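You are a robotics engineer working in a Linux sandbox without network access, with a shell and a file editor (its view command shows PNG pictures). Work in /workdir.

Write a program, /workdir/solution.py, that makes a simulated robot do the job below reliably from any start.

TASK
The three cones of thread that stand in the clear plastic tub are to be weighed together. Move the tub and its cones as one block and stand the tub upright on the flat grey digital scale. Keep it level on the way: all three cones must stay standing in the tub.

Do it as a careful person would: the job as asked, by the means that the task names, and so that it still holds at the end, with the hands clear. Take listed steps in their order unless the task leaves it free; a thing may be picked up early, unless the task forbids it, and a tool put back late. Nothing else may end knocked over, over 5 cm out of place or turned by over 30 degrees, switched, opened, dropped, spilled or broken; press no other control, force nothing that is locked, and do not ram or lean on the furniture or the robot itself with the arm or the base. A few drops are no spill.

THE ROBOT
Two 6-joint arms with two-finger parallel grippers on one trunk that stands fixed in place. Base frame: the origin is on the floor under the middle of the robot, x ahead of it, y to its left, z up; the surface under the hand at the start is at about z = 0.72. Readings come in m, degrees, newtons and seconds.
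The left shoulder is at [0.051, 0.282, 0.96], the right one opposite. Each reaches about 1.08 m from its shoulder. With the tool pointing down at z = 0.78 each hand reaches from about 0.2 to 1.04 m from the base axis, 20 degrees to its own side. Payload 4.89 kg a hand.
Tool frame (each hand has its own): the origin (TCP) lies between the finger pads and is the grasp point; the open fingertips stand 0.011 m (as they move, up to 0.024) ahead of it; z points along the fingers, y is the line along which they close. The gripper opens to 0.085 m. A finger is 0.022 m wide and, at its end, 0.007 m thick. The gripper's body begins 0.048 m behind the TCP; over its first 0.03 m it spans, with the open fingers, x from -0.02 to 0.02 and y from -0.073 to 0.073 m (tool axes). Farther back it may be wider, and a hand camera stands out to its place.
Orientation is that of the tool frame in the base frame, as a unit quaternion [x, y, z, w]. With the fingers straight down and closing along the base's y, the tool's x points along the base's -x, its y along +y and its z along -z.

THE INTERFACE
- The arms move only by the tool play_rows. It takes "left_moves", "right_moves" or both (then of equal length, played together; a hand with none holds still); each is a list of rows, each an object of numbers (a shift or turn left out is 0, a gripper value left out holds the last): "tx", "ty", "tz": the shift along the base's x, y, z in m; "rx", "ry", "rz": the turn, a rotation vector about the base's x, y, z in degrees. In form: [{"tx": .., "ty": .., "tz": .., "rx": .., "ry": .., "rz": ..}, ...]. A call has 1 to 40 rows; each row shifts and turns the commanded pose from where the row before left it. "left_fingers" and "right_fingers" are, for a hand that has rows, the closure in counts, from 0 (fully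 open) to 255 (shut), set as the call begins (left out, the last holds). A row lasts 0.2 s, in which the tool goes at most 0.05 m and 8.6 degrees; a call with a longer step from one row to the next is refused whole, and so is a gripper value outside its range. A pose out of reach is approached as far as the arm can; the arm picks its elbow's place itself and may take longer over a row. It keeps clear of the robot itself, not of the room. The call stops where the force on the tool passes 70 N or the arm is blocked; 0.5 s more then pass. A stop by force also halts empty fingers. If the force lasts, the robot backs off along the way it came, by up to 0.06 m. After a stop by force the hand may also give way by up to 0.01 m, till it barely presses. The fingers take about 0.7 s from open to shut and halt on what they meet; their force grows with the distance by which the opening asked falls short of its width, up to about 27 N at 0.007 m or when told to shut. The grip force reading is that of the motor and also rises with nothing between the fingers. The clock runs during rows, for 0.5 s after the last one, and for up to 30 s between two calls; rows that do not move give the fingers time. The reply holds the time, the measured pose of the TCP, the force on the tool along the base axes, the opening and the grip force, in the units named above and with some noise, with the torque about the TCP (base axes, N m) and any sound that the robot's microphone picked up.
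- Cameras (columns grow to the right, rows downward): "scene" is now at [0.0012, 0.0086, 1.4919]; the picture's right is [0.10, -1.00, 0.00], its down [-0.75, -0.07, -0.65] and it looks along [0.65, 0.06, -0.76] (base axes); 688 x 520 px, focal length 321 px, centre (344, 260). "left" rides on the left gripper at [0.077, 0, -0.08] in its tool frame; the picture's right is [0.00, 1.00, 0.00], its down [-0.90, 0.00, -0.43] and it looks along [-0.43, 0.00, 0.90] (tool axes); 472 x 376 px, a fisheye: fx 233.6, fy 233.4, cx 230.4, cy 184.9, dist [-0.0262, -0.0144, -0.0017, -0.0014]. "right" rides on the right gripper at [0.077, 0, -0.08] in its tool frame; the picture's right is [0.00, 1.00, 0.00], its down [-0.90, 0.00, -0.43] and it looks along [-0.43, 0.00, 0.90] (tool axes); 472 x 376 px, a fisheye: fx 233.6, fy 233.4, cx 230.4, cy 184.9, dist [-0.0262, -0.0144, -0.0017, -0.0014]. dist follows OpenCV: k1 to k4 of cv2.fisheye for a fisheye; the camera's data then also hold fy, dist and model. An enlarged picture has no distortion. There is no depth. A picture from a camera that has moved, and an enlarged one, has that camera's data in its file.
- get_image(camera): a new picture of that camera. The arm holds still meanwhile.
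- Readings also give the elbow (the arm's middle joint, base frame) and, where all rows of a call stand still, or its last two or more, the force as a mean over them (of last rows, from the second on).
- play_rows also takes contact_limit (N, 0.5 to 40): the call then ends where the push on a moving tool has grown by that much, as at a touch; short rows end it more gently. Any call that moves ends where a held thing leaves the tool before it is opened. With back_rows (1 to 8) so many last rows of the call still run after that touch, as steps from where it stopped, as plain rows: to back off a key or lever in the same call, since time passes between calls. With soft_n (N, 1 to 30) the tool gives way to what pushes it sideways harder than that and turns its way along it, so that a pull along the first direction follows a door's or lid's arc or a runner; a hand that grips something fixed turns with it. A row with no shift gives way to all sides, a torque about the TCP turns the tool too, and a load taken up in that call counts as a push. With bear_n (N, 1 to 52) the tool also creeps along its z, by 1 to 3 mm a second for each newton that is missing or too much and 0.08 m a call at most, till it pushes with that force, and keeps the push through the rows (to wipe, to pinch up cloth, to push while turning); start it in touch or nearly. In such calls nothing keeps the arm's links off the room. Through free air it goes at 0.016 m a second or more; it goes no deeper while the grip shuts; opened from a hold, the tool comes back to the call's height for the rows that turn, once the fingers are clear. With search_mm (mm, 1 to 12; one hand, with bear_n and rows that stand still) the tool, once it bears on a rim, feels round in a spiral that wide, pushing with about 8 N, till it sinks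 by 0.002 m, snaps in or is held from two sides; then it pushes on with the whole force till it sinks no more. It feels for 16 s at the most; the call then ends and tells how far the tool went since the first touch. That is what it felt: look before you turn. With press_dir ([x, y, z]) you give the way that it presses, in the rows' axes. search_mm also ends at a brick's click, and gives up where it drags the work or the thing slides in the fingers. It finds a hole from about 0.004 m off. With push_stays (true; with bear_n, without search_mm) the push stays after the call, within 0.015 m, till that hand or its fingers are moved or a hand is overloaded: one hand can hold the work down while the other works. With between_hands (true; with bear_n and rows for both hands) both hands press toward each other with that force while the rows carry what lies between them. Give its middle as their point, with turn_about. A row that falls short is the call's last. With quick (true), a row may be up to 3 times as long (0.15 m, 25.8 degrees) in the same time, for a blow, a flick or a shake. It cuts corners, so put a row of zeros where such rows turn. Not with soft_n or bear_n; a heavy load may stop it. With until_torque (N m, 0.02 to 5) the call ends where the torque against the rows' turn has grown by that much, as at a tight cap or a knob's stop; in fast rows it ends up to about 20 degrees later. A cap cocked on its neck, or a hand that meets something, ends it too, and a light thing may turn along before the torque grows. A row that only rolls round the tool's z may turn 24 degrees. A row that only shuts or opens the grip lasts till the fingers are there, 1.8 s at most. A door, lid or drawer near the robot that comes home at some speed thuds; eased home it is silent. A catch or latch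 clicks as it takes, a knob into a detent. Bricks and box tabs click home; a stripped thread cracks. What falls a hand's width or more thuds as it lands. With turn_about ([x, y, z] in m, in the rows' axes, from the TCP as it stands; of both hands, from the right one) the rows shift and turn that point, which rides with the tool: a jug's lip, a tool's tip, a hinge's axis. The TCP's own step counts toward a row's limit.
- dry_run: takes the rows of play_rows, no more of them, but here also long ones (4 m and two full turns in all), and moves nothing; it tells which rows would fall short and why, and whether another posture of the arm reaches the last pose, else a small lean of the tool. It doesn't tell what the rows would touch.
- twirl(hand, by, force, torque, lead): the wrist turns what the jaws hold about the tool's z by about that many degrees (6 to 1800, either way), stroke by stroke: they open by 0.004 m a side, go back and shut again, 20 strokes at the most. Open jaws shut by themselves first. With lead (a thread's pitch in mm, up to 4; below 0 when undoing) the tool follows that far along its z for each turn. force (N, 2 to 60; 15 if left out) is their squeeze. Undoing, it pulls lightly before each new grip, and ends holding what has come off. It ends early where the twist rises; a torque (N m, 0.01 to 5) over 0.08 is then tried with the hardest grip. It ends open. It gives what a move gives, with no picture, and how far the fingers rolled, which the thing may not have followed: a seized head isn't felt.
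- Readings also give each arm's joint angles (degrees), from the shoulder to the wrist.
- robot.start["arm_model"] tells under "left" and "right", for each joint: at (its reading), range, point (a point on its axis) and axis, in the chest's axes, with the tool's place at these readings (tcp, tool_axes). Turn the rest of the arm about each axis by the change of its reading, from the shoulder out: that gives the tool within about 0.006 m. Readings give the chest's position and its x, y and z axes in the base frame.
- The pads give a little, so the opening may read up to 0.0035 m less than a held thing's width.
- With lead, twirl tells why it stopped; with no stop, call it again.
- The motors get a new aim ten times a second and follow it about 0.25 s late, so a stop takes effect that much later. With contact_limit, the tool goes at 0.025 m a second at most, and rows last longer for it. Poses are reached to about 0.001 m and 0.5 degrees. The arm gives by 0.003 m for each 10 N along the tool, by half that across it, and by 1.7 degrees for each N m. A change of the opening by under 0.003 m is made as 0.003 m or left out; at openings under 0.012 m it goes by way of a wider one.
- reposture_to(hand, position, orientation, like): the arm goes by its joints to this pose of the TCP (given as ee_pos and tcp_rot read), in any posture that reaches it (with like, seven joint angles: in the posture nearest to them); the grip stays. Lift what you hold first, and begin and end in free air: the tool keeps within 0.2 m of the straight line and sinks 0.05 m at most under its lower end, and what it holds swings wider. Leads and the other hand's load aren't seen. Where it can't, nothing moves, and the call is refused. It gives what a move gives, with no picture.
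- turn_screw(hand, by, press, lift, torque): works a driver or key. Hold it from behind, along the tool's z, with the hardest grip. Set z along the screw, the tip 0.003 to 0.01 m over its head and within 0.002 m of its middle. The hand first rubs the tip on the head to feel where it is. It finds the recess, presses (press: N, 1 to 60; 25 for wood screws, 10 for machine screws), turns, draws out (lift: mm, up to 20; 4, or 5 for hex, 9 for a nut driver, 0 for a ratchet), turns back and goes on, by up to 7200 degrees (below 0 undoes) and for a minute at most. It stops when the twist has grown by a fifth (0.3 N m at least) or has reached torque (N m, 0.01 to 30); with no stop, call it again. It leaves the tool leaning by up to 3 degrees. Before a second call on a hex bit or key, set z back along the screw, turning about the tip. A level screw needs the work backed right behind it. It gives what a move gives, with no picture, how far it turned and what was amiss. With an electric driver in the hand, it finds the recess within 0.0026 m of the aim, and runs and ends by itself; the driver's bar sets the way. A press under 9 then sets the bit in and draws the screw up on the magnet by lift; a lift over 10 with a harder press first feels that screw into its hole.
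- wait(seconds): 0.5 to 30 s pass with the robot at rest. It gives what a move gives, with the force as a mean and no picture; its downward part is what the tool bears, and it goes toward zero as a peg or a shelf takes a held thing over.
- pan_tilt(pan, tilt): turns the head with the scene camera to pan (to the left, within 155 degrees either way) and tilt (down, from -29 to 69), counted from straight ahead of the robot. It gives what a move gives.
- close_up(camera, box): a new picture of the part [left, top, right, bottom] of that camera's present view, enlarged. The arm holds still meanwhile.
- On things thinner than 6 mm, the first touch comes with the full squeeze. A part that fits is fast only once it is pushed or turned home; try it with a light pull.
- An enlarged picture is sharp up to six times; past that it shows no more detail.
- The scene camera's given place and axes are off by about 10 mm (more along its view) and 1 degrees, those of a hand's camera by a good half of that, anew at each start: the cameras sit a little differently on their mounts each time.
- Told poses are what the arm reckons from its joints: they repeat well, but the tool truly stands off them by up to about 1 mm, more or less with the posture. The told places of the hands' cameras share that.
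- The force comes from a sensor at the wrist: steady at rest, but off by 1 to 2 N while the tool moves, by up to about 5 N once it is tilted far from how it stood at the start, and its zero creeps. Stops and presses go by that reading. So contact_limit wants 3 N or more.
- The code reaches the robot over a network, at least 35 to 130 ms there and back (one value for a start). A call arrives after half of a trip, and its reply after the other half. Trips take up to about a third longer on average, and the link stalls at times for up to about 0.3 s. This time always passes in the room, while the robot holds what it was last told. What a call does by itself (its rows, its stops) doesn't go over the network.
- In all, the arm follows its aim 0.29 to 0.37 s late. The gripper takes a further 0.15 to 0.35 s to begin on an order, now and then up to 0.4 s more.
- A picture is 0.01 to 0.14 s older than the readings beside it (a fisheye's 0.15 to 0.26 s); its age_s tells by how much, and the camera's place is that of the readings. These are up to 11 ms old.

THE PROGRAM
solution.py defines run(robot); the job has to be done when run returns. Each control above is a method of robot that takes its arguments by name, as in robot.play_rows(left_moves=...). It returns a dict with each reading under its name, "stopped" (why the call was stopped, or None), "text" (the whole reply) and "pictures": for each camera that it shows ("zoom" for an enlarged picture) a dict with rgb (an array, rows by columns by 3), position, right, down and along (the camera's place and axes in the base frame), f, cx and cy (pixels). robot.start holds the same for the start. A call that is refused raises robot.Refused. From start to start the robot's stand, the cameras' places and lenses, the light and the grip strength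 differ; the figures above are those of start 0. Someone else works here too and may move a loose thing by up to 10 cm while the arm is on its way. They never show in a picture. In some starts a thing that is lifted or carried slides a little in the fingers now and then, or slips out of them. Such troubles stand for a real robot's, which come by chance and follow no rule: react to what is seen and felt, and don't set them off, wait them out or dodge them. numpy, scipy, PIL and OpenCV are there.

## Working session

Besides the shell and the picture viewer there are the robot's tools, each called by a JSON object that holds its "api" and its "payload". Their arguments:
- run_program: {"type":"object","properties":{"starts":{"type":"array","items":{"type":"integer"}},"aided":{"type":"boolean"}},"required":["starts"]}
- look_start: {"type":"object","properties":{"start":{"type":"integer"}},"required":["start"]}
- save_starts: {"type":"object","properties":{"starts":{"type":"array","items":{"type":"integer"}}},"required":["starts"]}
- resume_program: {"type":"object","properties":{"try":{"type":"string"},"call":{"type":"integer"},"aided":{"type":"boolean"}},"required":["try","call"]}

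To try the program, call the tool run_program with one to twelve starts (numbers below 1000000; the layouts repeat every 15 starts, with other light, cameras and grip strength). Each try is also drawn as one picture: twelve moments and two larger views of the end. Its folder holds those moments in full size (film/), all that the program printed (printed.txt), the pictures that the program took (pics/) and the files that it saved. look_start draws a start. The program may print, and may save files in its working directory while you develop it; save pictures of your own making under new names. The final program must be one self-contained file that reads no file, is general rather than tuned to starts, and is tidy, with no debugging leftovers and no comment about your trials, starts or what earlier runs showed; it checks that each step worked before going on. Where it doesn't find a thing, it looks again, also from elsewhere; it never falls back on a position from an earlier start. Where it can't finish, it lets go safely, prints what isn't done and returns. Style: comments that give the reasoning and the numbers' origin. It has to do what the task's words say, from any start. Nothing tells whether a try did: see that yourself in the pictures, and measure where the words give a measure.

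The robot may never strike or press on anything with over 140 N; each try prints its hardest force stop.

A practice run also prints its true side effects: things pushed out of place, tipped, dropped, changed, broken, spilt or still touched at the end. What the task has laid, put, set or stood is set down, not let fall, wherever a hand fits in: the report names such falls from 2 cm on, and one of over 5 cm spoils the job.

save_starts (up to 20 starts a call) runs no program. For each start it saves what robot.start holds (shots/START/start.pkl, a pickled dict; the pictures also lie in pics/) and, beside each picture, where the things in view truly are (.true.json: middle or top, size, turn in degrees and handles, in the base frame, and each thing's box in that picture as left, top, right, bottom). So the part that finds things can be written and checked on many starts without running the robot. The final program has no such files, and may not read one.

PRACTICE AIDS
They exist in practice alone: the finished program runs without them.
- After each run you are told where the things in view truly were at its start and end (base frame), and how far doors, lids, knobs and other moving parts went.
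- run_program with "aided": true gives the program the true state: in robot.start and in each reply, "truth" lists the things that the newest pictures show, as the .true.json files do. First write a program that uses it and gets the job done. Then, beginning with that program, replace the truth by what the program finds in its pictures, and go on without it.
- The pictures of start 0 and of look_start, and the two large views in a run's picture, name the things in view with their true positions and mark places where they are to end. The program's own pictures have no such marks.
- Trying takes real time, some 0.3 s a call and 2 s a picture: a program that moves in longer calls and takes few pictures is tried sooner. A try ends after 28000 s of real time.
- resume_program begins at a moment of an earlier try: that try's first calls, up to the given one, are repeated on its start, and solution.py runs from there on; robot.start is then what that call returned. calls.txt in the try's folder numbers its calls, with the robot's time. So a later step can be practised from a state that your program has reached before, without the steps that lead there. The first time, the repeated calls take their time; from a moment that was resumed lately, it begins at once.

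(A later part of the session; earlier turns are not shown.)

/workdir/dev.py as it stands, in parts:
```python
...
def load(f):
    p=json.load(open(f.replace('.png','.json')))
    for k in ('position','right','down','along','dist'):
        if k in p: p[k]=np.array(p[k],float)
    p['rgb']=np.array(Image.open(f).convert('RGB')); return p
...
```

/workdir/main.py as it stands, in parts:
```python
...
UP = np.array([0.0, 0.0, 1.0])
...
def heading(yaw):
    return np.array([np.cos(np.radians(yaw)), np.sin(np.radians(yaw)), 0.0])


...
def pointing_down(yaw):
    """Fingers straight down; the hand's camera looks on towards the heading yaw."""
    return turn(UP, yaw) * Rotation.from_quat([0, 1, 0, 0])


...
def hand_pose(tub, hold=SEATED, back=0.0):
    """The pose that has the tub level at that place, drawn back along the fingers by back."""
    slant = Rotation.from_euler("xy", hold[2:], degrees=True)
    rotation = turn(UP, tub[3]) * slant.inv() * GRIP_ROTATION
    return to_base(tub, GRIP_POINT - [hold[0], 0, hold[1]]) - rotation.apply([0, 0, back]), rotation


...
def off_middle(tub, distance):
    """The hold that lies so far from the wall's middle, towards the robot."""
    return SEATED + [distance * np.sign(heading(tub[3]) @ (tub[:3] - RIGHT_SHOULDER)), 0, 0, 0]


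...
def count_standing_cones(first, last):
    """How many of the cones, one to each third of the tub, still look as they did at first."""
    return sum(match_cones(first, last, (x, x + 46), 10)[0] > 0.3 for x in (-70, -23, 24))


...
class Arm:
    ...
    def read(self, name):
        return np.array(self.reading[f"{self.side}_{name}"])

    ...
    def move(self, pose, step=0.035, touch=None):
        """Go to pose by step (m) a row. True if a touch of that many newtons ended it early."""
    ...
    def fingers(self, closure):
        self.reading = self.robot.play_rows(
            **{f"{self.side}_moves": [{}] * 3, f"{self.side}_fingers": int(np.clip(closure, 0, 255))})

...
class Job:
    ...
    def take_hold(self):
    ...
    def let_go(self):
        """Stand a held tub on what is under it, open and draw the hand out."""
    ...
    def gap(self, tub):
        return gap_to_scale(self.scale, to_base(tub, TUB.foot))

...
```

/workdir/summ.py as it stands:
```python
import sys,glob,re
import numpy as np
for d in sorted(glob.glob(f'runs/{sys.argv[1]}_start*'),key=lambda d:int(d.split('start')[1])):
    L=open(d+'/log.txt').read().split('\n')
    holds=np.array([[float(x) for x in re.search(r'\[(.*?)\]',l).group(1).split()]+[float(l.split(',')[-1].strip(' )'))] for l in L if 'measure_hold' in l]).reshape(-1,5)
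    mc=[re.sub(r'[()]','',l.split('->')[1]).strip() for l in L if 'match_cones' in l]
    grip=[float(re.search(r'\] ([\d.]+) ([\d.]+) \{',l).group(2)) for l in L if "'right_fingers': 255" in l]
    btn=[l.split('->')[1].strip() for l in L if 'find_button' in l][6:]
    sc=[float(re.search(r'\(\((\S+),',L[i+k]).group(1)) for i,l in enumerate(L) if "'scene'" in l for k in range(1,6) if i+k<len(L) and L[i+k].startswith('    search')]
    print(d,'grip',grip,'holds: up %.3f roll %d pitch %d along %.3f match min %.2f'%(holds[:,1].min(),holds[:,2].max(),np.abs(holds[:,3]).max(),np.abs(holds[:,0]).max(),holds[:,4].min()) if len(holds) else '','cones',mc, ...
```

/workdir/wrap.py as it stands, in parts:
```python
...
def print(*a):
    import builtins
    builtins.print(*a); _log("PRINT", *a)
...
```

```bash
cd /workdir && python summ.py 015; for s in 21 38 8; do echo == $s; grep -B14 -A9 "PRINT The tub has slid" runs/015_start$s/log.txt | grep -v "parcel scale\|search\|fit ->\|'scene'" | cut -c1-170; done
```

```text
runs/015_start2 grip [21.3] holds: up -0.002 roll 2 pitch 0 along 0.000 match min 0.62 cones ['0.545, -0.002', '0.579, 0.000', '0.629, 0.002', '0.573, 0.003'] btn ['[0.6585 0.0417 0.741 ]'] head 0.92 0.92 0.80 0.96 0.96 0.96 0.96 0.96 0.96 0.96 0.96 0.96 0.96 0.96
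runs/015_start4 grip [29.4] holds: up -0.003 roll 5 pitch 0 along 0.002 match min 0.43 cones ['0.497, -0.002', '0.512, 0.000', '0.494, 0.000', '0.537, 0.000'] btn ['[0.6923 0.0764 0.741 ]'] head 1.00 0.99 0.85 1.00 1.00 1.00 1.00 1.00 1.00 1.00 1.00 1.00 1.00 0.99
runs/015_start5 grip [30.1] holds: up -0.002 roll 2 pitch 0 along 0.002 match min 0.59 cones ['0.485, 0.000', '0.590, 0.000', '0.524, 0.002', '0.604, 0.002'] btn ['[0.6575 0.0417 0.741 ]'] head 0.96 0.97 0.80 0.97 0.97 0.97 0.97 0.97 0.97 0.97 0.97 0.97 0.97 0.97
runs/015_start6 grip [18.6] holds: up -0.004 roll 5 pitch 0 along 0.002 match min 0.56 cones ['0.542, 0.002', '0.539, 0.000', '0.488, 0.002', '0.566, 0.002'] btn ['[0.6225 0.0056 0.741 ]'] head 0.98 1.00 0.84 0.99 0.99 0.99 0.99 0.99 0.99 0.99 0.99 0.99 0.99
runs/015_start8 grip [22.5, 22.4] holds: up -0.018 roll 9 pitch 0 along 0.004 match min 0.52 cones ['0.525, -0.002', '0.546, 0.000', '0.507, 0.000', '0.556, 0.000', '0.505, 0.000'] btn ['[0.656 0.041 0.741]'] head 0.99 1.00 0.84 0.99 0.98 0.99 0.99 0.98 0.99 0.99 0.99 0.99 0.99 0.99 0.99 0.99
runs/015_start9 grip [40.6] holds: up -0.002 roll 1 pitch 0 along 0.000 match min 0.56 cones ['0.475, 0.002', '0.486, 0.000', '0.421, 0.002', '0.541, 0.000'] btn ['[0.6214 0.0051 0.741 ]'] head 0.99 1.00 0.88 1.00 1.00 1.00 1.00 1.00 1.00 1.00 1.00 1.00 1.00
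runs/015_start21 grip [32.4, 32.3] holds: up -0.011 roll 1 pitch 0 along 0.002 match min 0.53 cones ['0.568, 0.000', '0.571, 0.000', '0.571, 0.000', '0.579, 0.002', '0.566, 0.000'] btn ['[0.6224 0.0061 0.741 ]'] head 0.91 0.96 0.76 0.94 0.94 0.94 0.94 0.94 0.94 0.94 0.94 0.94 0.94 0.94 0.94
runs/015_start35 grip [35.7] holds: up -0.003 roll 2 pitch 0 along 0.000 match min 0.49 cones ['0.558, 0.002', '0.515, 0.000', '0.524, 0.002', '0.520, 0.002'] btn ['[0.6566 0.0412 0.741 ]'] head 0.95 0.96 0.82 0.94 0.95 0.95 0.94 0.94 0.94 0.94 0.95 0.95 0.95 0.95
runs/015_start38 grip [41.2, 41.3] holds: up -0.017 roll 2 pitch 0 along 0.000 match min 0.47 cones ['0.403, -0.002', '0.511, -0.002', '0.519, 0.000', '0.500, 0.002', '0.588, 0.005'] btn ['[0.6567 0.0408 0.741 ]'] head 0.99 1.00 0.85 0.99 0.99 0.99 0.99 0.99 0.99 0.99 0.99 0.99 0.99 0.99 0.99
runs/015_start49 grip [31.4] holds: up -0.003 roll 1 pitch 0 along 0.002 match min 0.49 cones ['0.566, -0.003', '0.430, 0.000', '0.513, 0.002', '0.501, 0.003'] btn ['[0.6937 0.0755 0.741 ]'] head 0.86 0.95 0.78 0.89 0.89 0.89 0.89 0.89 0.89 0.89 0.90 0.89 0.89 0.89 0.89
== 21
    measure_hold -> ([ 0.     -0.0015  0.      0.    ], 0.613)
    check True [  0.8454  -0.0957   0.7289 135.0583] gap 0.083
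      truth closet tub [0.844, -0.097, 0.786] 135.0 0 [0.73, 0.843]
52 play 63.9 STOP [0.7795, -0.1557, 0.797] [1.3, 0.5, -0.4] [0.0, 0.11, 0.01] 0.0131 0.2 {'contact_limit': 4}
53 get_image {'camera': 'right'}
      truth closet tub [0.845, -0.089, 0.776] 135.0 0 [0.72, 0.832]
    measure_hold -> ([ 0.0015 -0.0105  1.      0.    ], 0.532)
    check False [  0.8429  -0.0906   0.7202 135.0431] gap 0.078
PRINT The tub has slid in the fingers; setting it down for a fresh grip.
54 play 65.9 STOP [0.7802, -0.1556, 0.7971] [1.9, -0.3, -1.2] [-0.05, -0.09, -0.02] 0.0115 32.3 {'contact_limit': 8}
55 play 67.6 - [0.7796, -0.1555, 0.7965] [0.8, 0.7, -1.2] [-0.08, 0.1, 0.0] 0.0195 0.0 {'right_fingers': 196}
56 play 69.8 STOP [0.7803, -0.1556, 0.7853] [0.3, 0.4, 0.1] [0.0, 0.07, 0.04] 0.0195 0.0 {'contact_limit': 3}
57 play 71.6 - [0.7803, -0.1556, 0.7854] [0.6, -0.1, -1.3] [0.08, 0.07, 0.04] 0.0515 0.0 {'right_fingers': 100}
58 play 76.5 - [0.7677, -0.1678, 0.884] [1.2, -1.0, -0.9] [0.16, 0.15, 0.04] 0.0515 0.1 {'contact_limit': 3}
59 dry every row is in reach
60 play 78.0 - [0.7584, -0.1755, 0.9534] [0.7, 0.0, -1.1] [0.05, 0.07, 0.02] 0.0515 0.1 
61 get_image {'camera': 'right'}
      truth closet tub [0.844, -0.089, 0.776] 135.0 0 [0.72, 0.832]
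== 38
    measure_hold -> ([ 0.     -0.0015  1.      0.    ], 0.611)
    check True [  0.897   -0.1067   0.7316 134.2148] gap 0.127
      truth closet tub [0.897, -0.108, 0.79] 134.0 1 [0.733, 0.847]
46 play 59.7 STOP [0.8242, -0.1474, 0.8005] [0.4, 0.6, 0.2] [0.0, -0.09, 0.01] 0.0132 0.0 {'contact_limit': 4}
47 get_image {'camera': 'right'}
      truth closet tub [0.891, -0.081, 0.776] 134.0 0 [0.72, 0.832]
    measure_hold -> ([ 0.     -0.0165  2.      0.    ], 0.472)
    check False [  0.8888  -0.084    0.7177 134.2185] gap 0.105
PRINT The tub has slid in the fingers; setting it down for a fresh grip.
48 play 61.5 - [0.8242, -0.1476, 0.8001] [-2.6, -2.6, 5.8] [0.2, -0.18, -0.01] 0.0116 41.6 {'contact_limit': 8}
49 play 63.5 - [0.8242, -0.1475, 0.8002] [-0.6, 0.2, -0.3] [-0.02, -0.11, 0.02] 0.0196 0.1 {'right_fingers': 196}
50 play 65.7 STOP [0.8254, -0.147, 0.7852] [-1.0, -0.6, 0.6] [0.04, -0.11, 0.03] 0.0196 0.0 {'contact_limit': 3}
51 play 67.6 - [0.8254, -0.147, 0.7853] [-0.4, 0.1, 0.1] [0.01, -0.09, 0.02] 0.0517 0.0 {'right_fingers': 100}
52 play 72.5 - [0.8104, -0.1594, 0.8843] [-0.5, 0.1, -0.4] [0.0, -0.11, 0.01] 0.0517 0.0 {'contact_limit': 3}
53 dry every row is in reach
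54 play 73.8 - [0.8029, -0.1671, 0.9525] [-0.6, 0.0, -0.8] [0.01, -0.14, 0.02] 0.0517 0.1 
55 get_image {'camera': 'right'}
      truth closet tub [0.89, -0.082, 0.776] 134.0 0 [0.72, 0.832]
== 8
    measure_hold -> ([ 0.     -0.0045  3.      0.    ], 0.580)
    check True [  0.9119  -0.1453   0.7313 134.062 ] gap 0.166
      truth closet tub [0.912, -0.149, 0.792] 134.0 1 [0.734, 0.849]
49 play 58.1 STOP [0.8399, -0.1947, 0.8032] [-0.7, 1.0, -2.2] [0.02, 0.01, 0.07] 0.0127 22.4 {'contact_limit': 4}
50 get_image {'camera': 'right'}
      truth closet tub [0.911, -0.134, 0.776] 135.0 0 [0.72, 0.832]
    measure_hold -> ([-0.0045 -0.018   3.      0.    ], 0.555)
    check False [  0.9092  -0.1326   0.7197 134.5826] gap 0.155
PRINT The tub has slid in the fingers; setting it down for a fresh grip.
51 play 60.1 STOP [0.842, -0.1936, 0.8028] [0.3, 0.4, -0.9] [0.11, -0.06, 0.05] 0.0124 22.0 {'contact_limit': 8}
52 play 62.7 - [0.8419, -0.1935, 0.8034] [-0.2, 0.0, 0.5] [-0.02, -0.02, -0.01] 0.0205 0.0 {'right_fingers': 193}
53 play 65.4 STOP [0.8426, -0.1926, 0.7852] [0.1, 0.7, 1.5] [-0.13, 0.03, -0.01] 0.0205 0.1 {'contact_limit': 3}
54 play 67.3 - [0.8425, -0.1926, 0.7852] [-0.2, -0.1, 1.3] [-0.02, 0.0, -0.01] 0.0513 0.0 {'right_fingers': 100}
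55 play 72.2 - [0.8306, -0.2053, 0.8837] [-0.3, -0.5, 0.4] [0.03, -0.01, -0.02] 0.0513 0.1 {'contact_limit': 3}
56 dry every row is in reach
57 play 73.6 - [0.8235, -0.2163, 0.9537] [0.3, 0.9, -0.1] [-0.13, 0.05, -0.03] 0.0513 0.0 
58 get_image {'camera': 'right'}
      truth closet tub [0.913, -0.133, 0.776] 135.0 0 [0.72, 0.832]
```

View /workdir/runs/015_start8/film.png

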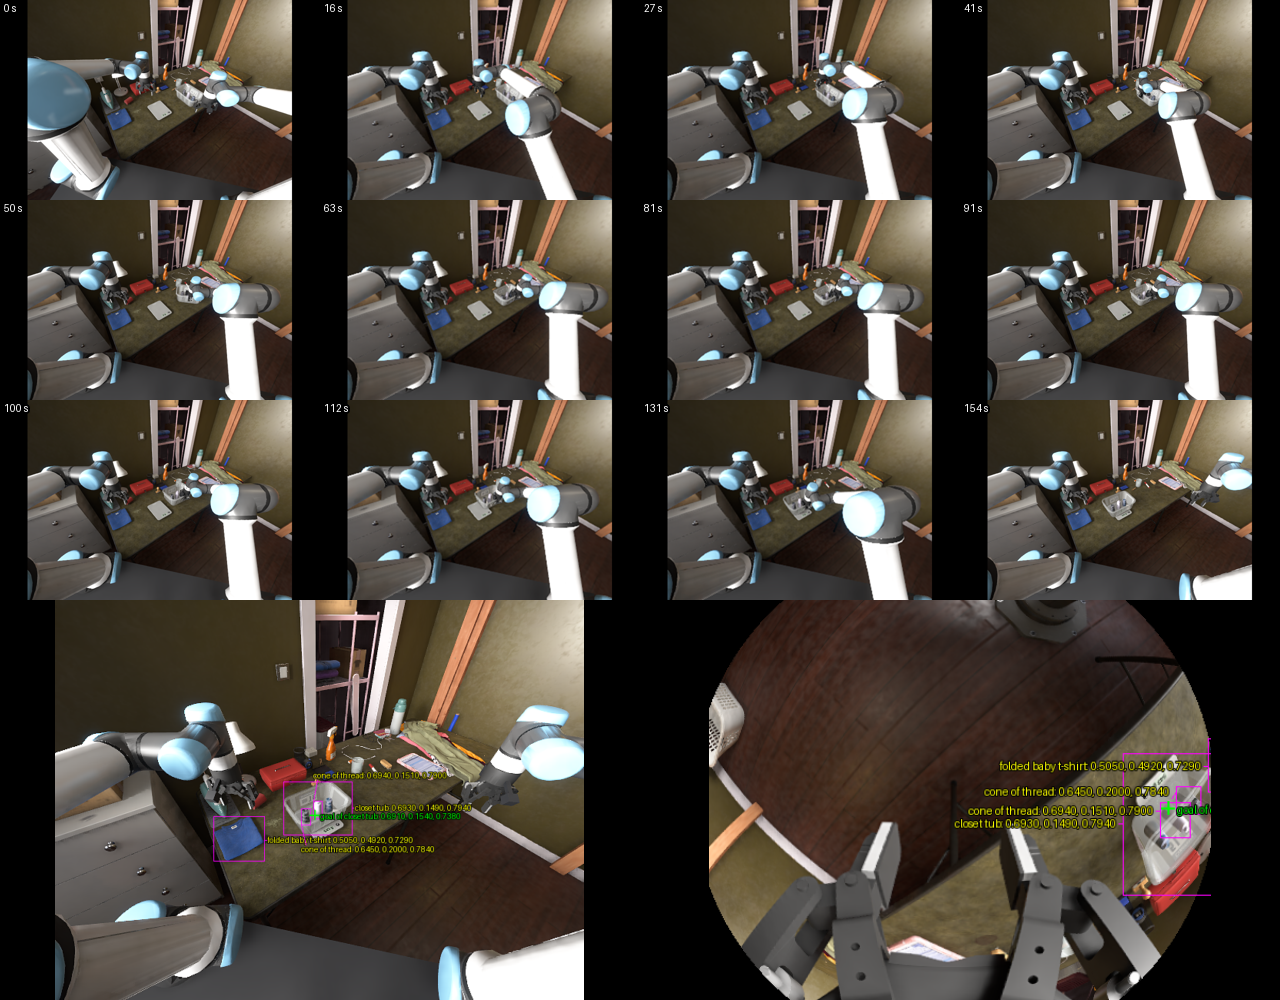

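```bash
cd /workdir && python - <<'EOF'
import pickle
plan={0:0.025,1:-0.005,2:-0.03,6:-0.06,9:-0.09,7:-0.015}
key={tuple(pickle.load(open(f'shots/{s}/start.pkl','rb'))['right_ee_pos']):g for s,g in plan.items()}
open('exp_slip.py','w').write('''
_PLAN = %r
_ch2 = Job.check_hold
def _c2(self, *a):
    G = min(_PLAN.items(), key=lambda kv: np.linalg.norm(np.array(kv[0]) - self.robot.start["right_ee_pos"]))[1]
    if not getattr(self, "_slipped", False) and self.gap(self.tub) - 0.02 < G and self.tub[2] > 0.745:
        self._slipped = True
        print("emulated slip at gap", round(self.gap(self.tub) - 0.02, 3))
        self.arm.fingers(210); self.arm.fingers(255)
    return _ch2(self, *a)
Job.check_hold = _c2
''' % {tuple(map(float,k)):v for k,v in key.items()})
EOF
cat main.py wrap.py exp_slip.py > solution.py
```

```text
(no output)
```

{"api": "run_program", "payload": {"starts": [0,1,2,6,9,7], "aided": true}}

```text
start 0: the program ran to its end; ended at 147 s after 114 calls; force stops 0; side effects: none; picture: runs/016_start0/film.png
truly, at the start (base frame, m): closet tub middle [0.877, -0.184, 0.776], turned 45.0 degrees; parcel scale pan top [0.656, 0.119, 0.738], turned -45.0 degrees; cone of thread middle [0.827, -0.233, 0.766], turned -45.0 degrees; parcel scale middle [0.643, 0.106, 0.729], turned -45.0 degrees; parcel scale tare button middle [0.622, 0.006, 0.739], slid to -0.0 (shut 0.0, open 0.002); cone of thread middle [0.877, -0.184, 0.772], turned -45.0 degrees; rolled socks middle [0.7, 0.46, 0.75], turned -25.0 degrees; folded baby t-shirt middle [0.47, 0.456, 0.729], turned -44.0 degrees; cone of thread middle [0.926, -0.134, 0.766], turned -45.0 degrees; cash box key middle [0.891, 0.329, 0.752], turned to 90.0 degrees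 (shut 0.0, open 90.0)
truly, at the end (base frame, m): closet tub middle [0.658, 0.119, 0.794], turned 135.0 degrees; parcel scale pan top [0.656, 0.119, 0.738], turned -45.0 degrees; folded baby t-shirt middle [0.47, 0.456, 0.729], turned -44.0 degrees; cone of thread middle [0.609, 0.169, 0.784], turned 45.0 degrees; rolled socks middle [0.7, 0.46, 0.75], turned -25.0 degrees; cone of thread middle [0.659, 0.12, 0.79], turned 45.0 degrees
truly, parts that move: parcel scale tare button slides from 0 (shut) to 2 (open) mm: -0 at the start, -0 to -0 on the way, -0 at the end; cash box key turns from 0 (shut) to 90 (open) degrees: 90 at the start, 90 to 90 on the way, 90 at the end; cash box lid turns from 0 (shut) to 105 (open) degrees: -0 at the start, -0 to -0 on the way, -0 at the end; ink pad lid turns from 0 (shut) to 180 (open) degrees: 180 at the start, 180 to 180 on the way, 180 at the end
emulated slip at gap 0.024
The tub has slid in the fingers; setting it down for a fresh grip.
Done: the tub stands on the scale with its three cones upright.

start 1: the program ran to its end; ended at 166 s after 129 calls; force stops 0; side effects: none; picture: runs/016_start1/film.png
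truly, at the start (base frame, m): closet tub middle [0.948, -0.113, 0.776], turned 45.0 degrees; parcel scale pan top [0.727, 0.19, 0.738], turned -45.0 degrees; parcel scale middle [0.714, 0.177, 0.729], turned -45.0 degrees; folded baby t-shirt middle [0.541, 0.527, 0.729], turned -44.0 degrees; rolled socks middle [0.771, 0.53, 0.75], turned -25.0 degrees; parcel scale tare button middle [0.692, 0.077, 0.739], slid to -0.0 (shut 0.0, open 0.002); cone of thread middle [0.898, -0.163, 0.766], turned -45.0 degrees; cash box key middle [0.962, 0.399, 0.752], turned to 90.0 degrees (shut 0.0, open 90.0); cone of thread middle [0.948, -0.113, 0.772], turned -45.0 degrees
truly, at the end (base frame, m): closet tub middle [0.727, 0.191, 0.794], turned 136.0 degrees; parcel scale pan top [0.727, 0.19, 0.738], turned -45.0 degrees; folded baby t-shirt middle [0.541, 0.527, 0.729], turned -44.0 degrees; cone of thread middle [0.679, 0.24, 0.784], turned 46.0 degrees; cone of thread middle [0.731, 0.188, 0.79], turned 44.0 degrees
truly, parts that move: parcel scale tare button slides from 0 (shut) to 2 (open) mm: -0 at the start, -0 to -0 on the way, -0 at the end; cash box key turns from 0 (shut) to 90 (open) degrees: 90 at the start, 90 to 90 on the way, 90 at the end; cash box lid turns from 0 (shut) to 105 (open) degrees: -0 at the start, -0 to -0 on the way, -0 at the end; ink pad lid turns from 0 (shut) to 180 (open) degrees: 180 at the start, 180 to 180 on the way, 180 at the end
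emulated slip at gap -0.021
The tub has slid in the fingers; setting it down for a fresh grip.
Done: the tub stands on the scale with its three cones upright.

start 2: the program ran to its end; ended at 155 s after 115 calls; force stops 0; side effects: none; picture: runs/016_start2/film.png
truly, at the start (base frame, m): closet tub middle [0.912, -0.148, 0.776], turned 45.0 degrees; parcel scale pan top [0.692, 0.154, 0.738], turned -45.0 degrees; parcel scale middle [0.679, 0.141, 0.729], turned -45.0 degrees; parcel scale tare button middle [0.657, 0.042, 0.739], slid to -0.0 (shut 0.0, open 0.002); folded baby t-shirt middle [0.506, 0.491, 0.729], turned -44.0 degrees; cone of thread middle [0.863, -0.198, 0.766], turned -45.0 degrees
truly, at the end (base frame, m): closet tub middle [0.695, 0.154, 0.794], turned 135.0 degrees; parcel scale pan top [0.692, 0.154, 0.738], turned -45.0 degrees; folded baby t-shirt middle [0.506, 0.491, 0.729], turned -44.0 degrees; cone of thread middle [0.648, 0.206, 0.784], turned 45.0 degrees; cone of thread middle [0.698, 0.155, 0.79], turned 46.0 degrees
truly, parts that move: parcel scale tare button slides from 0 (shut) to 2 (open) mm: -0 at the start, -0 to -0 on the way, -0 at the end; cash box key turns from 0 (shut) to 90 (open) degrees: 90 at the start, 90 to 90 on the way, 90 at the end; cash box lid turns from 0 (shut) to 105 (open) degrees: -0 at the start, -0 to -0 on the way, -0 at the end; ink pad lid turns from 0 (shut) to 180 (open) degrees: 180 at the start, 180 to 180 on the way, 180 at the end
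emulated slip at gap -0.041
The tub has slid in the fingers; setting it down for a fresh grip.
Done: the tub stands on the scale with its three cones upright.

start 6: the program ran to its end; ended at 155 s after 116 calls; force stops 0; side effects: none; picture: runs/016_start6/film.png
truly, at the start (base frame, m): closet tub middle [0.877, -0.184, 0.776], turned 45.0 degrees; parcel scale pan top [0.656, 0.119, 0.738], turned -45.0 degrees; parcel scale middle [0.643, 0.106, 0.729], turned -45.0 degrees; parcel scale tare button middle [0.622, 0.006, 0.739], slid to -0.0 (shut 0.0, open 0.002); cone of thread middle [0.827, -0.233, 0.766], turned -45.0 degrees; cone of thread middle [0.877, -0.184, 0.772], turned -45.0 degrees; folded baby t-shirt middle [0.47, 0.456, 0.729], turned -44.0 degrees; rolled socks middle [0.7, 0.46, 0.75], turned -25.0 degrees
truly, at the end (base frame, m): closet tub middle [0.658, 0.118, 0.794], turned 135.0 degrees; parcel scale pan top [0.656, 0.119, 0.738], turned -45.0 degrees; folded baby t-shirt middle [0.47, 0.456, 0.729], turned -44.0 degrees; cone of thread middle [0.613, 0.168, 0.784], turned 43.0 degrees; rolled socks middle [0.7, 0.46, 0.75], turned -25.0 degrees; cone of thread middle [0.66, 0.118, 0.79], turned 44.0 degrees
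truly, parts that move: parcel scale tare button slides from 0 (shut) to 2 (open) mm: -0 at the start, -0 to -0 on the way, -0 at the end; cash box key turns from 0 (shut) to 90 (open) degrees: 90 at the start, 90 to 90 on the way, 90 at the end; cash box lid turns from 0 (shut) to 105 (open) degrees: -0 at the start, -0 to -0 on the way, -0 at the end; ink pad lid turns from 0 (shut) to 180 (open) degrees: 180 at the start, 180 to 180 on the way, 180 at the end
emulated slip at gap -0.065
The tub has slid in the fingers; setting it down for a fresh grip.
Done: the tub stands on the scale with its three cones upright.

start 9: the program ran to its end; ended at 156 s after 124 calls; force stops 0; side effects: none; picture: runs/016_start9/film.png
truly, at the start (base frame, m): closet tub middle [0.877, -0.184, 0.776], turned 45.0 degrees; parcel scale pan top [0.656, 0.119, 0.738], turned -45.0 degrees; parcel scale middle [0.643, 0.106, 0.729], turned -45.0 degrees; parcel scale tare button middle [0.622, 0.006, 0.739], slid to -0.0 (shut 0.0, open 0.002); cone of thread middle [0.827, -0.233, 0.766], turned -45.0 degrees; cone of thread middle [0.877, -0.184, 0.772], turned -45.0 degrees; folded baby t-shirt middle [0.47, 0.456, 0.729], turned -44.0 degrees; rolled socks middle [0.7, 0.46, 0.75], turned -25.0 degrees; cone of thread middle [0.926, -0.134, 0.766], turned -45.0 degrees
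truly, at the end (base frame, m): closet tub middle [0.658, 0.117, 0.794], turned 135.0 degrees; parcel scale pan top [0.656, 0.119, 0.738], turned -45.0 degrees; folded baby t-shirt middle [0.47, 0.456, 0.729], turned -44.0 degrees; cone of thread middle [0.618, 0.164, 0.784], turned 44.0 degrees; rolled socks middle [0.7, 0.46, 0.75], turned -25.0 degrees; cone of thread middle [0.663, 0.114, 0.79], turned 44.0 degrees
truly, parts that move: parcel scale tare button slides from 0 (shut) to 2 (open) mm: -0 at the start, -0 to -0 on the way, -0 at the end; cash box key turns from 0 (shut) to 90 (open) degrees: 90 at the start, 90 to 90 on the way, 90 at the end; cash box lid turns from 0 (shut) to 105 (open) degrees: -0 at the start, -0 to -0 on the way, -0 at the end; ink pad lid turns from 0 (shut) to 180 (open) degrees: 180 at the start, 180 to 180 on the way, 180 at the end
emulated slip at gap -0.102
The tub has slid in the fingers; setting it down for a fresh grip.
Done: the tub stands on the scale with its three cones upright.

start 7: the program ran to its end; ended at 165 s after 125 calls; force stops 0; side effects: none; picture: runs/016_start7/film.png
truly, at the start (base frame, m): closet tub middle [0.948, -0.113, 0.776], turned 45.0 degrees; parcel scale pan top [0.727, 0.19, 0.738], turned -45.0 degrees; cone of thread middle [0.898, -0.163, 0.766], turned -45.0 degrees; parcel scale middle [0.714, 0.177, 0.729], turned -45.0 degrees; rolled socks middle [0.771, 0.53, 0.75], turned -25.0 degrees; cone of thread middle [0.948, -0.113, 0.772], turned -45.0 degrees; folded baby t-shirt middle [0.541, 0.527, 0.729], turned -44.0 degrees; parcel scale tare button middle [0.692, 0.077, 0.739], slid to -0.0 (shut 0.0, open 0.002); cash box key middle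 [0.962, 0.399, 0.752], turned to 90.0 degrees (shut 0.0, open 90.0); cone of thread middle [0.997, -0.064, 0.766], turned -45.0 degrees; cash box lid middle [1.024, 0.458, 0.796], turned to -0.0 degrees (shut 0.0, open 105.0); rubber stamp middle [1.011, 0.247, 0.759], turned -40.0 degrees; battery desk lamp middle [0.856, 0.63, 0.948], turned -45.0 degrees
truly, at the end (base frame, m): closet tub middle [0.728, 0.192, 0.794], turned 135.0 degrees; parcel scale pan top [0.727, 0.189, 0.738], turned -45.0 degrees; folded baby t-shirt middle [0.541, 0.527, 0.729], turned -44.0 degrees; cone of thread middle [0.693, 0.242, 0.784], turned 40.0 degrees
truly, parts that move: parcel scale tare button slides from 0 (shut) to 2 (open) mm: -0 at the start, -0 to -0 on the way, -0 at the end; cash box key turns from 0 (shut) to 90 (open) degrees: 90 at the start, 90 to 90 on the way, 90 at the end; cash box lid turns from 0 (shut) to 105 (open) degrees: -0 at the start, -0 to -0 on the way, -0 at the end; ink pad lid turns from 0 (shut) to 180 (open) degrees: 180 at the start, 180 to 180 on the way, 180 at the end
emulated slip at gap -0.017
The tub has slid in the fingers; setting it down for a fresh grip.
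Done: the tub stands on the scale with its three cones upright.
```

```bash
cd /workdir && python summ.py 016 | cut -c1-250; for s in 0 1 7 9; do echo == $s; grep -A45 "PRINT emulated" runs/016_start$s/log.txt | grep -v "parcel scale\|search\|fit ->\|'scene'\|get_image" | cut -c1-150 | head -22; done; for s in 0 1 2 6 7 9; do echo -n "$s tilts: "; grep "truth closet" runs/016_start$s/log.txt | awk '{printf "%s ", $8}'; echo; done
```

```text
runs/016_start0 grip [23.5, 22.7, 23.6] holds: up -0.021 roll 4 pitch 0 along 0.002 match min 0.47 cones ['0.555, 0.002', '0.590, 0.000', '0.519, 0.002', '0.529, 0.002', '0.534, 0.000'] btn ['[0.6223 0.0054 0.741 ]'] head 1.00 1.00 0.87 1.00 1.00 1.0
runs/016_start1 grip [32.0, 31.1, 32.4] holds: up -0.024 roll 3 pitch 4 along 0.009 match min 0.42 cones ['0.488, -0.002', '0.638, 0.000', '0.449, -0.003', '0.543, -0.005', '0.485, -0.002'] btn ['[0.6917 0.0758 0.741 ]', '[0.6924 0.0765 0.741 ]'] hea
runs/016_start2 grip [21.3, 21.8, 21.8] holds: up -0.025 roll 11 pitch 4 along 0.006 match min 0.46 cones ['0.560, 0.000', '0.545, 0.000', '0.608, -0.002', '0.634, -0.002', '0.592, -0.003'] btn ['[0.6588 0.0398 0.741 ]', '[0.6581 0.0405 0.741 ]'] hea
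runs/016_start6 grip [18.6, 18.0, 18.6] holds: up -0.027 roll 13 pitch 4 along 0.011 match min 0.45 cones ['0.560, 0.002', '0.618, 0.000', '0.541, -0.003', '0.501, -0.002', '0.548, -0.006'] btn ['[0.6223 0.0041 0.741 ]', '[0.6223 0.0041 0.741 ]'] hea
runs/016_start7 grip [20.4, 19.3, 20.5] holds: up -0.033 roll 15 pitch 10 along 0.015 match min 0.34 cones ['0.503, 0.002', '0.671, 0.000', '0.372, -0.005', '0.532, 0.007', '0.374, -0.015'] btn ['[0.6927 0.0768 0.741 ]', '[0.692  0.0761 0.741 ]'] hea
runs/016_start9 grip [40.6, 39.9, 40.9] holds: up -0.021 roll 1 pitch 6 along 0.006 match min 0.46 cones ['0.537, -0.002', '0.639, 0.000', '0.466, -0.005', '0.430, -0.005', '0.447, -0.011'] btn ['[0.6215 0.0052 0.741 ]', '[0.6215 0.0052 0.741 ]'] hea
== 0
PRINT emulated slip at gap 0.024
59 play 69.3 - [0.753, -0.1051, 0.8212] [-0.4, 0.5, -2.7] [-0.03, -0.05, -0.01] 0.0148 0.1 {'right_fingers': 210}
60 play 71.0 - [0.7533, -0.1049, 0.8217] [0.1, 0.0, -0.3] [0.14, -0.19, 0.01] 0.014 22.7 {'right_fingers': 255}
      truth closet tub [0.817, -0.04, 0.782] 135.0 5 [0.718, 0.847]
      truth cone of thread [0.818, -0.039, 0.779] 45.0 5 [0.728, 0.829]
      truth cone of thread [0.768, 0.01, 0.773] 45.0 5 [0.728, 0.817]
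      truth cone of thread [0.868, -0.088, 0.773] 45.0 5 [0.728, 0.817]
    measure_hold -> ([-0.0015 -0.021   4.      0.    ], 0.466)
    check False [  0.8148  -0.0451   0.7269 135.1206] gap 0.026
PRINT The tub has slid in the fingers; setting it down for a fresh grip.
62 play 74.1 STOP [0.7509, -0.1064, 0.8072] [-0.3, 0.4, 1.2] [0.12, -0.12, 0.02] 0.014 22.5 {'contact_limit': 8}
63 play 75.8 - [0.7509, -0.1064, 0.8072] [-0.8, 0.3, 0.9] [-0.06, -0.06, -0.02] 0.0216 0.1 {'right_fingers': 189}
64 play 79.1 STOP [0.7511, -0.1064, 0.7854] [-0.7, 0.2, 0.9] [-0.02, -0.09, 0.01] 0.022 0.3 {'contact_limit': 3}
65 play 81.1 - [0.7511, -0.1065, 0.7854] [-0.9, 0.3, -0.1] [-0.04, -0.11, 0.0] 0.0519 0.2 {'right_fingers': 100}
66 play 86.0 - [0.7387, -0.1219, 0.8836] [-1.0, 0.1, -0.9] [0.01, -0.13, -0.03] 0.0519 0.1 {'contact_limit': 3}
67 dry every row is in reach
68 play 87.3 - [0.7304, -0.1291, 0.9538] [-0.8, 0.0, -0.7] [0.01, -0.11, -0.02] 0.0519 0.2 
      truth closet tub [0.817, -0.039, 0.776] 135.0 0 [0.72, 0.832]
70 dry every row is in reach
71 play 88.9 - [0.7305, -0.1294, 0.9537] [-0.8, 0.2, -0.8] [-0.01, -0.11, -0.02] 0.0519 0.1 {'right_fingers': 100}
72 play 90.2 - [0.7401, -0.1169, 0.885] [0.0, -0.2, -0.2] [0.04, 0.02, 0.01] 0.0517 0.1 
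      truth closet tub [0.817, -0.039, 0.776] 135.0 0 [0.72, 0.832]
== 1
PRINT emulated slip at gap -0.021
63 play 75.5 - [0.8108, -0.0154, 0.8192] [0.5, 0.7, -2.7] [0.0, 0.04, 0.02] 0.0155 0.0 {'right_fingers': 210}
64 play 77.2 - [0.8113, -0.0155, 0.8205] [1.8, -0.2, 0.5] [0.45, -0.21, -0.2] 0.0139 31.1 {'right_fingers': 255}
      truth closet tub [0.878, 0.049, 0.786] 136.0 5 [0.716, 0.857]
      truth cone of thread [0.882, 0.046, 0.783] 45.0 5 [0.732, 0.833]
      truth cone of thread [0.829, 0.098, 0.782] 47.0 5 [0.737, 0.827]
      truth cone of thread [0.932, 0.0, 0.771] 45.0 5 [0.726, 0.816]
    measure_hold -> ([-0.006  -0.0225  2.     -2.    ], 0.427)
    check False [  0.8752   0.0478   0.7266 136.0668] gap 0.003
      truth closet tub [0.878, 0.049, 0.786] 136.0 5 [0.716, 0.857]
      truth cone of thread [0.882, 0.046, 0.783] 45.0 5 [0.732, 0.833]
      truth cone of thread [0.829, 0.098, 0.782] 47.0 5 [0.737, 0.827]
      truth cone of thread [0.931, 0.0, 0.771] 45.0 5 [0.726, 0.816]
67 play 80.2 - [0.8097, -0.0123, 0.8402] [0.3, 0.3, -6.4] [-0.34, 0.34, -0.01] 0.0136 32.1 
      truth closet tub [0.877, 0.052, 0.807] 137.0 3 [0.742, 0.871]
    measure_hold -> ([-0.0075 -0.021   2.     -4.    ], 0.433)
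    check False [  0.8753   0.0509   0.7488 136.5213] gap 0.001
      truth closet tub [0.877, 0.052, 0.806] 137.0 3 [0.742, 0.871]
70 play 82.8 - [0.7939, 0.0061, 0.8391] [0.8, -0.3, -5.9] [-0.25, 0.45, 0.06] 0.0136 32.2 {'contact_limit': 4}
      truth closet tub [0.862, 0.069, 0.805] 137.0 2 [0.745, 0.865]
    measure_hold -> ([-0.006  -0.0225  3.     -2.    ], 0.436)
    check False [  0.862    0.0654   0.7474 136.4329] gap -0.019
== 7
PRINT emulated slip at gap -0.017
64 play 76.4 - [0.7953, 0.0008, 0.8205] [-0.2, -1.8, -0.7] [0.14, 0.09, 0.04] 0.0148 0.4 {'right_fingers': 210}
65 play 79.0 - [0.7952, 0.0001, 0.8203] [1.1, 0.0, 0.7] [0.34, -0.01, -0.12] 0.014 19.3 {'right_fingers': 255}
      truth closet tub [0.863, 0.064, 0.787] 135.0 5 [0.716, 0.858]
      truth cone of thread [0.868, 0.062, 0.783] 45.0 5 [0.732, 0.834]
      truth cone of thread [0.816, 0.112, 0.783] 45.0 5 [0.739, 0.828]
      truth cone of thread [0.913, 0.014, 0.771] 45.0 5 [0.727, 0.816]
    measure_hold -> ([-0.0105 -0.021   2.     -6.    ], 0.393)
    check False [  0.8604   0.0633   0.72   134.6113] gap -0.018
67 play 81.6 - [0.7879, 0.0091, 0.8402] [0.5, 0.2, -5.1] [-0.23, 0.38, 0.01] 0.0136 21.4 
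      truth closet tub [0.855, 0.069, 0.801] 135.0 5 [0.735, 0.868]
      truth cone of thread [0.86, 0.066, 0.798] 45.0 5 [0.747, 0.848]
      truth cone of thread [0.808, 0.116, 0.791] 46.0 5 [0.746, 0.835]
      truth cone of thread [0.906, 0.018, 0.793] 45.0 5 [0.748, 0.837]
    measure_hold -> ([-0.009  -0.0225  5.     -6.    ], 0.403)
    check False [  0.8554   0.0635   0.7447 134.6172] gap -0.022
69 play 83.5 - [0.7842, 0.0078, 0.8416] [0.0, -0.6, -4.5] [-0.16, 0.4, 0.03] 0.0136 20.8 
      truth closet tub [0.851, 0.067, 0.802] 135.0 5 [0.735, 0.869]
      truth cone of thread [0.857, 0.064, 0.798] 45.0 5 [0.748, 0.849]
      truth cone of thread [0.805, 0.114, 0.791] 45.0 5 [0.747, 0.836]
      truth cone of thread [0.902, 0.016, 0.793] 45.0 5 [0.749, 0.838]
    measure_hold -> ([-0.0075 -0.024   9.     -4.    ], 0.412)
== 9
PRINT emulated slip at gap -0.102
77 play 87.2 - [0.6729, -0.0234, 0.819] [0.6, 0.4, 0.2] [0.0, 0.03, -0.01] 0.0156 0.8 {'right_fingers': 210}
78 play 89.0 - [0.673, -0.0235, 0.8196] [2.0, -1.0, 0.4] [0.19, -0.08, -0.17] 0.0129 39.9 {'right_fingers': 255}
      truth closet tub [0.739, 0.042, 0.792] 135.0 5 [0.724, 0.859]
      truth cone of thread [0.743, 0.04, 0.788] 44.0 5 [0.738, 0.838]
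      truth cone of thread [0.698, 0.09, 0.787] 44.0 5 [0.743, 0.832]
      truth cone of thread [0.792, -0.008, 0.777] 45.0 5 [0.732, 0.821]
    measure_hold -> ([-0.0045 -0.0195  0.     -4.    ], 0.487)
    check False [  0.7386   0.0426   0.7276 134.5849] gap -0.080
80 play 91.6 - [0.6716, -0.0165, 0.8382] [0.6, -0.1, -5.8] [-0.33, 0.43, -0.01] 0.0129 39.6 
      truth closet tub [0.739, 0.047, 0.808] 135.0 2 [0.747, 0.869]
    measure_hold -> ([-0.0045 -0.0195  0.     -4.    ], 0.478)
    check False [  0.7397   0.0439   0.7529 134.4235] gap -0.081
82 play 93.2 - [0.6691, -0.0192, 0.8386] [0.6, 0.3, -5.7] [-0.38, 0.46, -0.01] 0.0129 39.7 {'contact_limit': 4}
      truth closet tub [0.736, 0.044, 0.808] 135.0 2 [0.747, 0.869]
    measure_hold -> ([-0.006 -0.021 -1.    -6.   ], 0.465)
    check False [  0.7372   0.0434   0.7484 134.4459] gap -0.080
84 play 95.7 - [0.655, -0.0009, 0.84] [0.5, -0.1, -6.0] [-0.31, 0.41, 0.01] 0.0129 39.8 {'contact_limit': 4}
      truth closet tub [0.722, 0.062, 0.808] 135.0 3 [0.744, 0.872]
    measure_hold -> ([-0.0045 -0.018   1.     -4.    ], 0.466)
    check False [  0.7226   0.0557   0.7486 134.7964] gap -0.064
86 play 97.9 - [0.6418, 0.0109, 0.837] [0.9, 0.0, -5.8] [-0.33, 0.48, 0.0] 0.0129 39.8 {'contact_limit': 4}
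0 tilts: 0 0 0 0 0 0 0 0 0 0 1 1 0 0 0 0 1 2 0 1 0 0 0 0 0 0 0 0 5 0 0 0 1 1 0 0 0 0 0 0 0 0 0 0 0 0 0 0 
1 tilts: 0 0 0 0 0 0 0 0 0 1 0 0 0 0 0 1 0 1 1 0 1 0 1 1 1 0 0 1 1 1 5 5 3 3 2 2 2 2 1 3 1 1 1 2 2 2 2 0 0 0 0 0 1 0 0 
2 tilts: 0 0 0 0 0 0 0 0 0 0 0 0 0 1 0 1 1 1 0 0 0 0 0 0 0 0 0 0 0 0 0 6 5 3 2 1 1 1 1 1 0 0 0 1 1 1 1 0 
6 tilts: 0 0 0 0 0 0 0 0 0 0 1 1 0 0 0 0 0 0 1 1 0 0 0 0 0 0 0 0 0 0 0 0 0 6 7 2 1 1 1 1 1 0 0 0 1 1 1 0 
7 tilts: 0 0 0 0 0 0 0 0 0 1 1 0 0 1 1 0 0 0 0 0 0 0 0 0 0 0 0 0 0 0 0 5 5 5 4 9 4 4 3 4 4 3 3 3 0 0 0 1 0 0 1 0 
9 tilts: 0 0 0 0 0 0 0 0 0 0 0 1 1 1 1 0 0 1 1 0 0 1 1 1 1 0 0 1 1 0 0 0 0 1 1 1 1 0 0 5 2 2 3 1 2 1 0 0 0 0 1 0 0 0 
```

```bash
cd /workdir && python - <<'EOF'
s=open('main.py').read()
s=s.replace("(x, x + 46), 10)[0] > 0.3","(x, x + 46), 20)[0] > 0.3")
open('main.py','w').write(s)
import pickle
plan={1:('tub',0),4:('tub',-90),0:('tub',180),2:('tub',90),6:('scale',-45),7:('scale',45),9:('scale',135),5:('tub',45)}
key={tuple(map(float,pickle.load(open(f'shots/{s}/start.pkl','rb'))['right_ee_pos'])):g for s,g in plan.items()}
open('exp_move.py','w').write('''
import copy
_PLAN = %r
_mt = Job.move_tub
def _m2(self):
    if not getattr(self, "_moved", False):
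        self._moved = True
        what, d = min(_PLAN.items(), key=lambda kv: np.linalg.norm(np.array(kv[0]) - self.robot.start["right_ee_pos"]))[1]
        j = copy.copy(self); j.tub = self.tub.copy(); j.sights = list(self.sights); arm = self.arm; back = arm.aim
        if what == "tub":
            j.hold = off_middle(j.tub, 0.09 if d == 0 else 0.04 if d in (45, -90) else 0)
            j.take_hold(); j.tub[:3] += 0.1 * heading(j.tub[3] + d)
            try: arm.move(hand_pose(j.tub, j.hold), step=0.004)
            except Trouble as t: print(t)
            j.let_go()
        else:
            half = 0.11 if d == 45 else 0.085
            p = self.scale[:3] - (half + 0.03) * heading(d) + [0, 0, 0.016]
            rot = pointing_down(d if d < 90 else d - 180) 
            arm.fingers(0); arm.move((p + 0.2 * UP, rot)); arm.move((p, rot), step=0.01, touch=6)
            arm.move((p + 0.118 * heading(d), rot), step=0.005); arm.move((p + 0.10 * heading(d), rot), step=0.005); arm.move((arm.aim[0] + 0.2 * UP, rot))
        arm.move(back)
        print("moved", what, d, [(t["name"], t["centre"], t["yaw"]) for t in self.robot.get_image(camera="right")["truth"] if t["name"] in ("closet tub", "parcel scale")])
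    return _mt(self)
Job.move_tub = _m2
''' % key)
EOF
cat main.py wrap.py exp_move.py > solution.py
```

```text
(no output)
```

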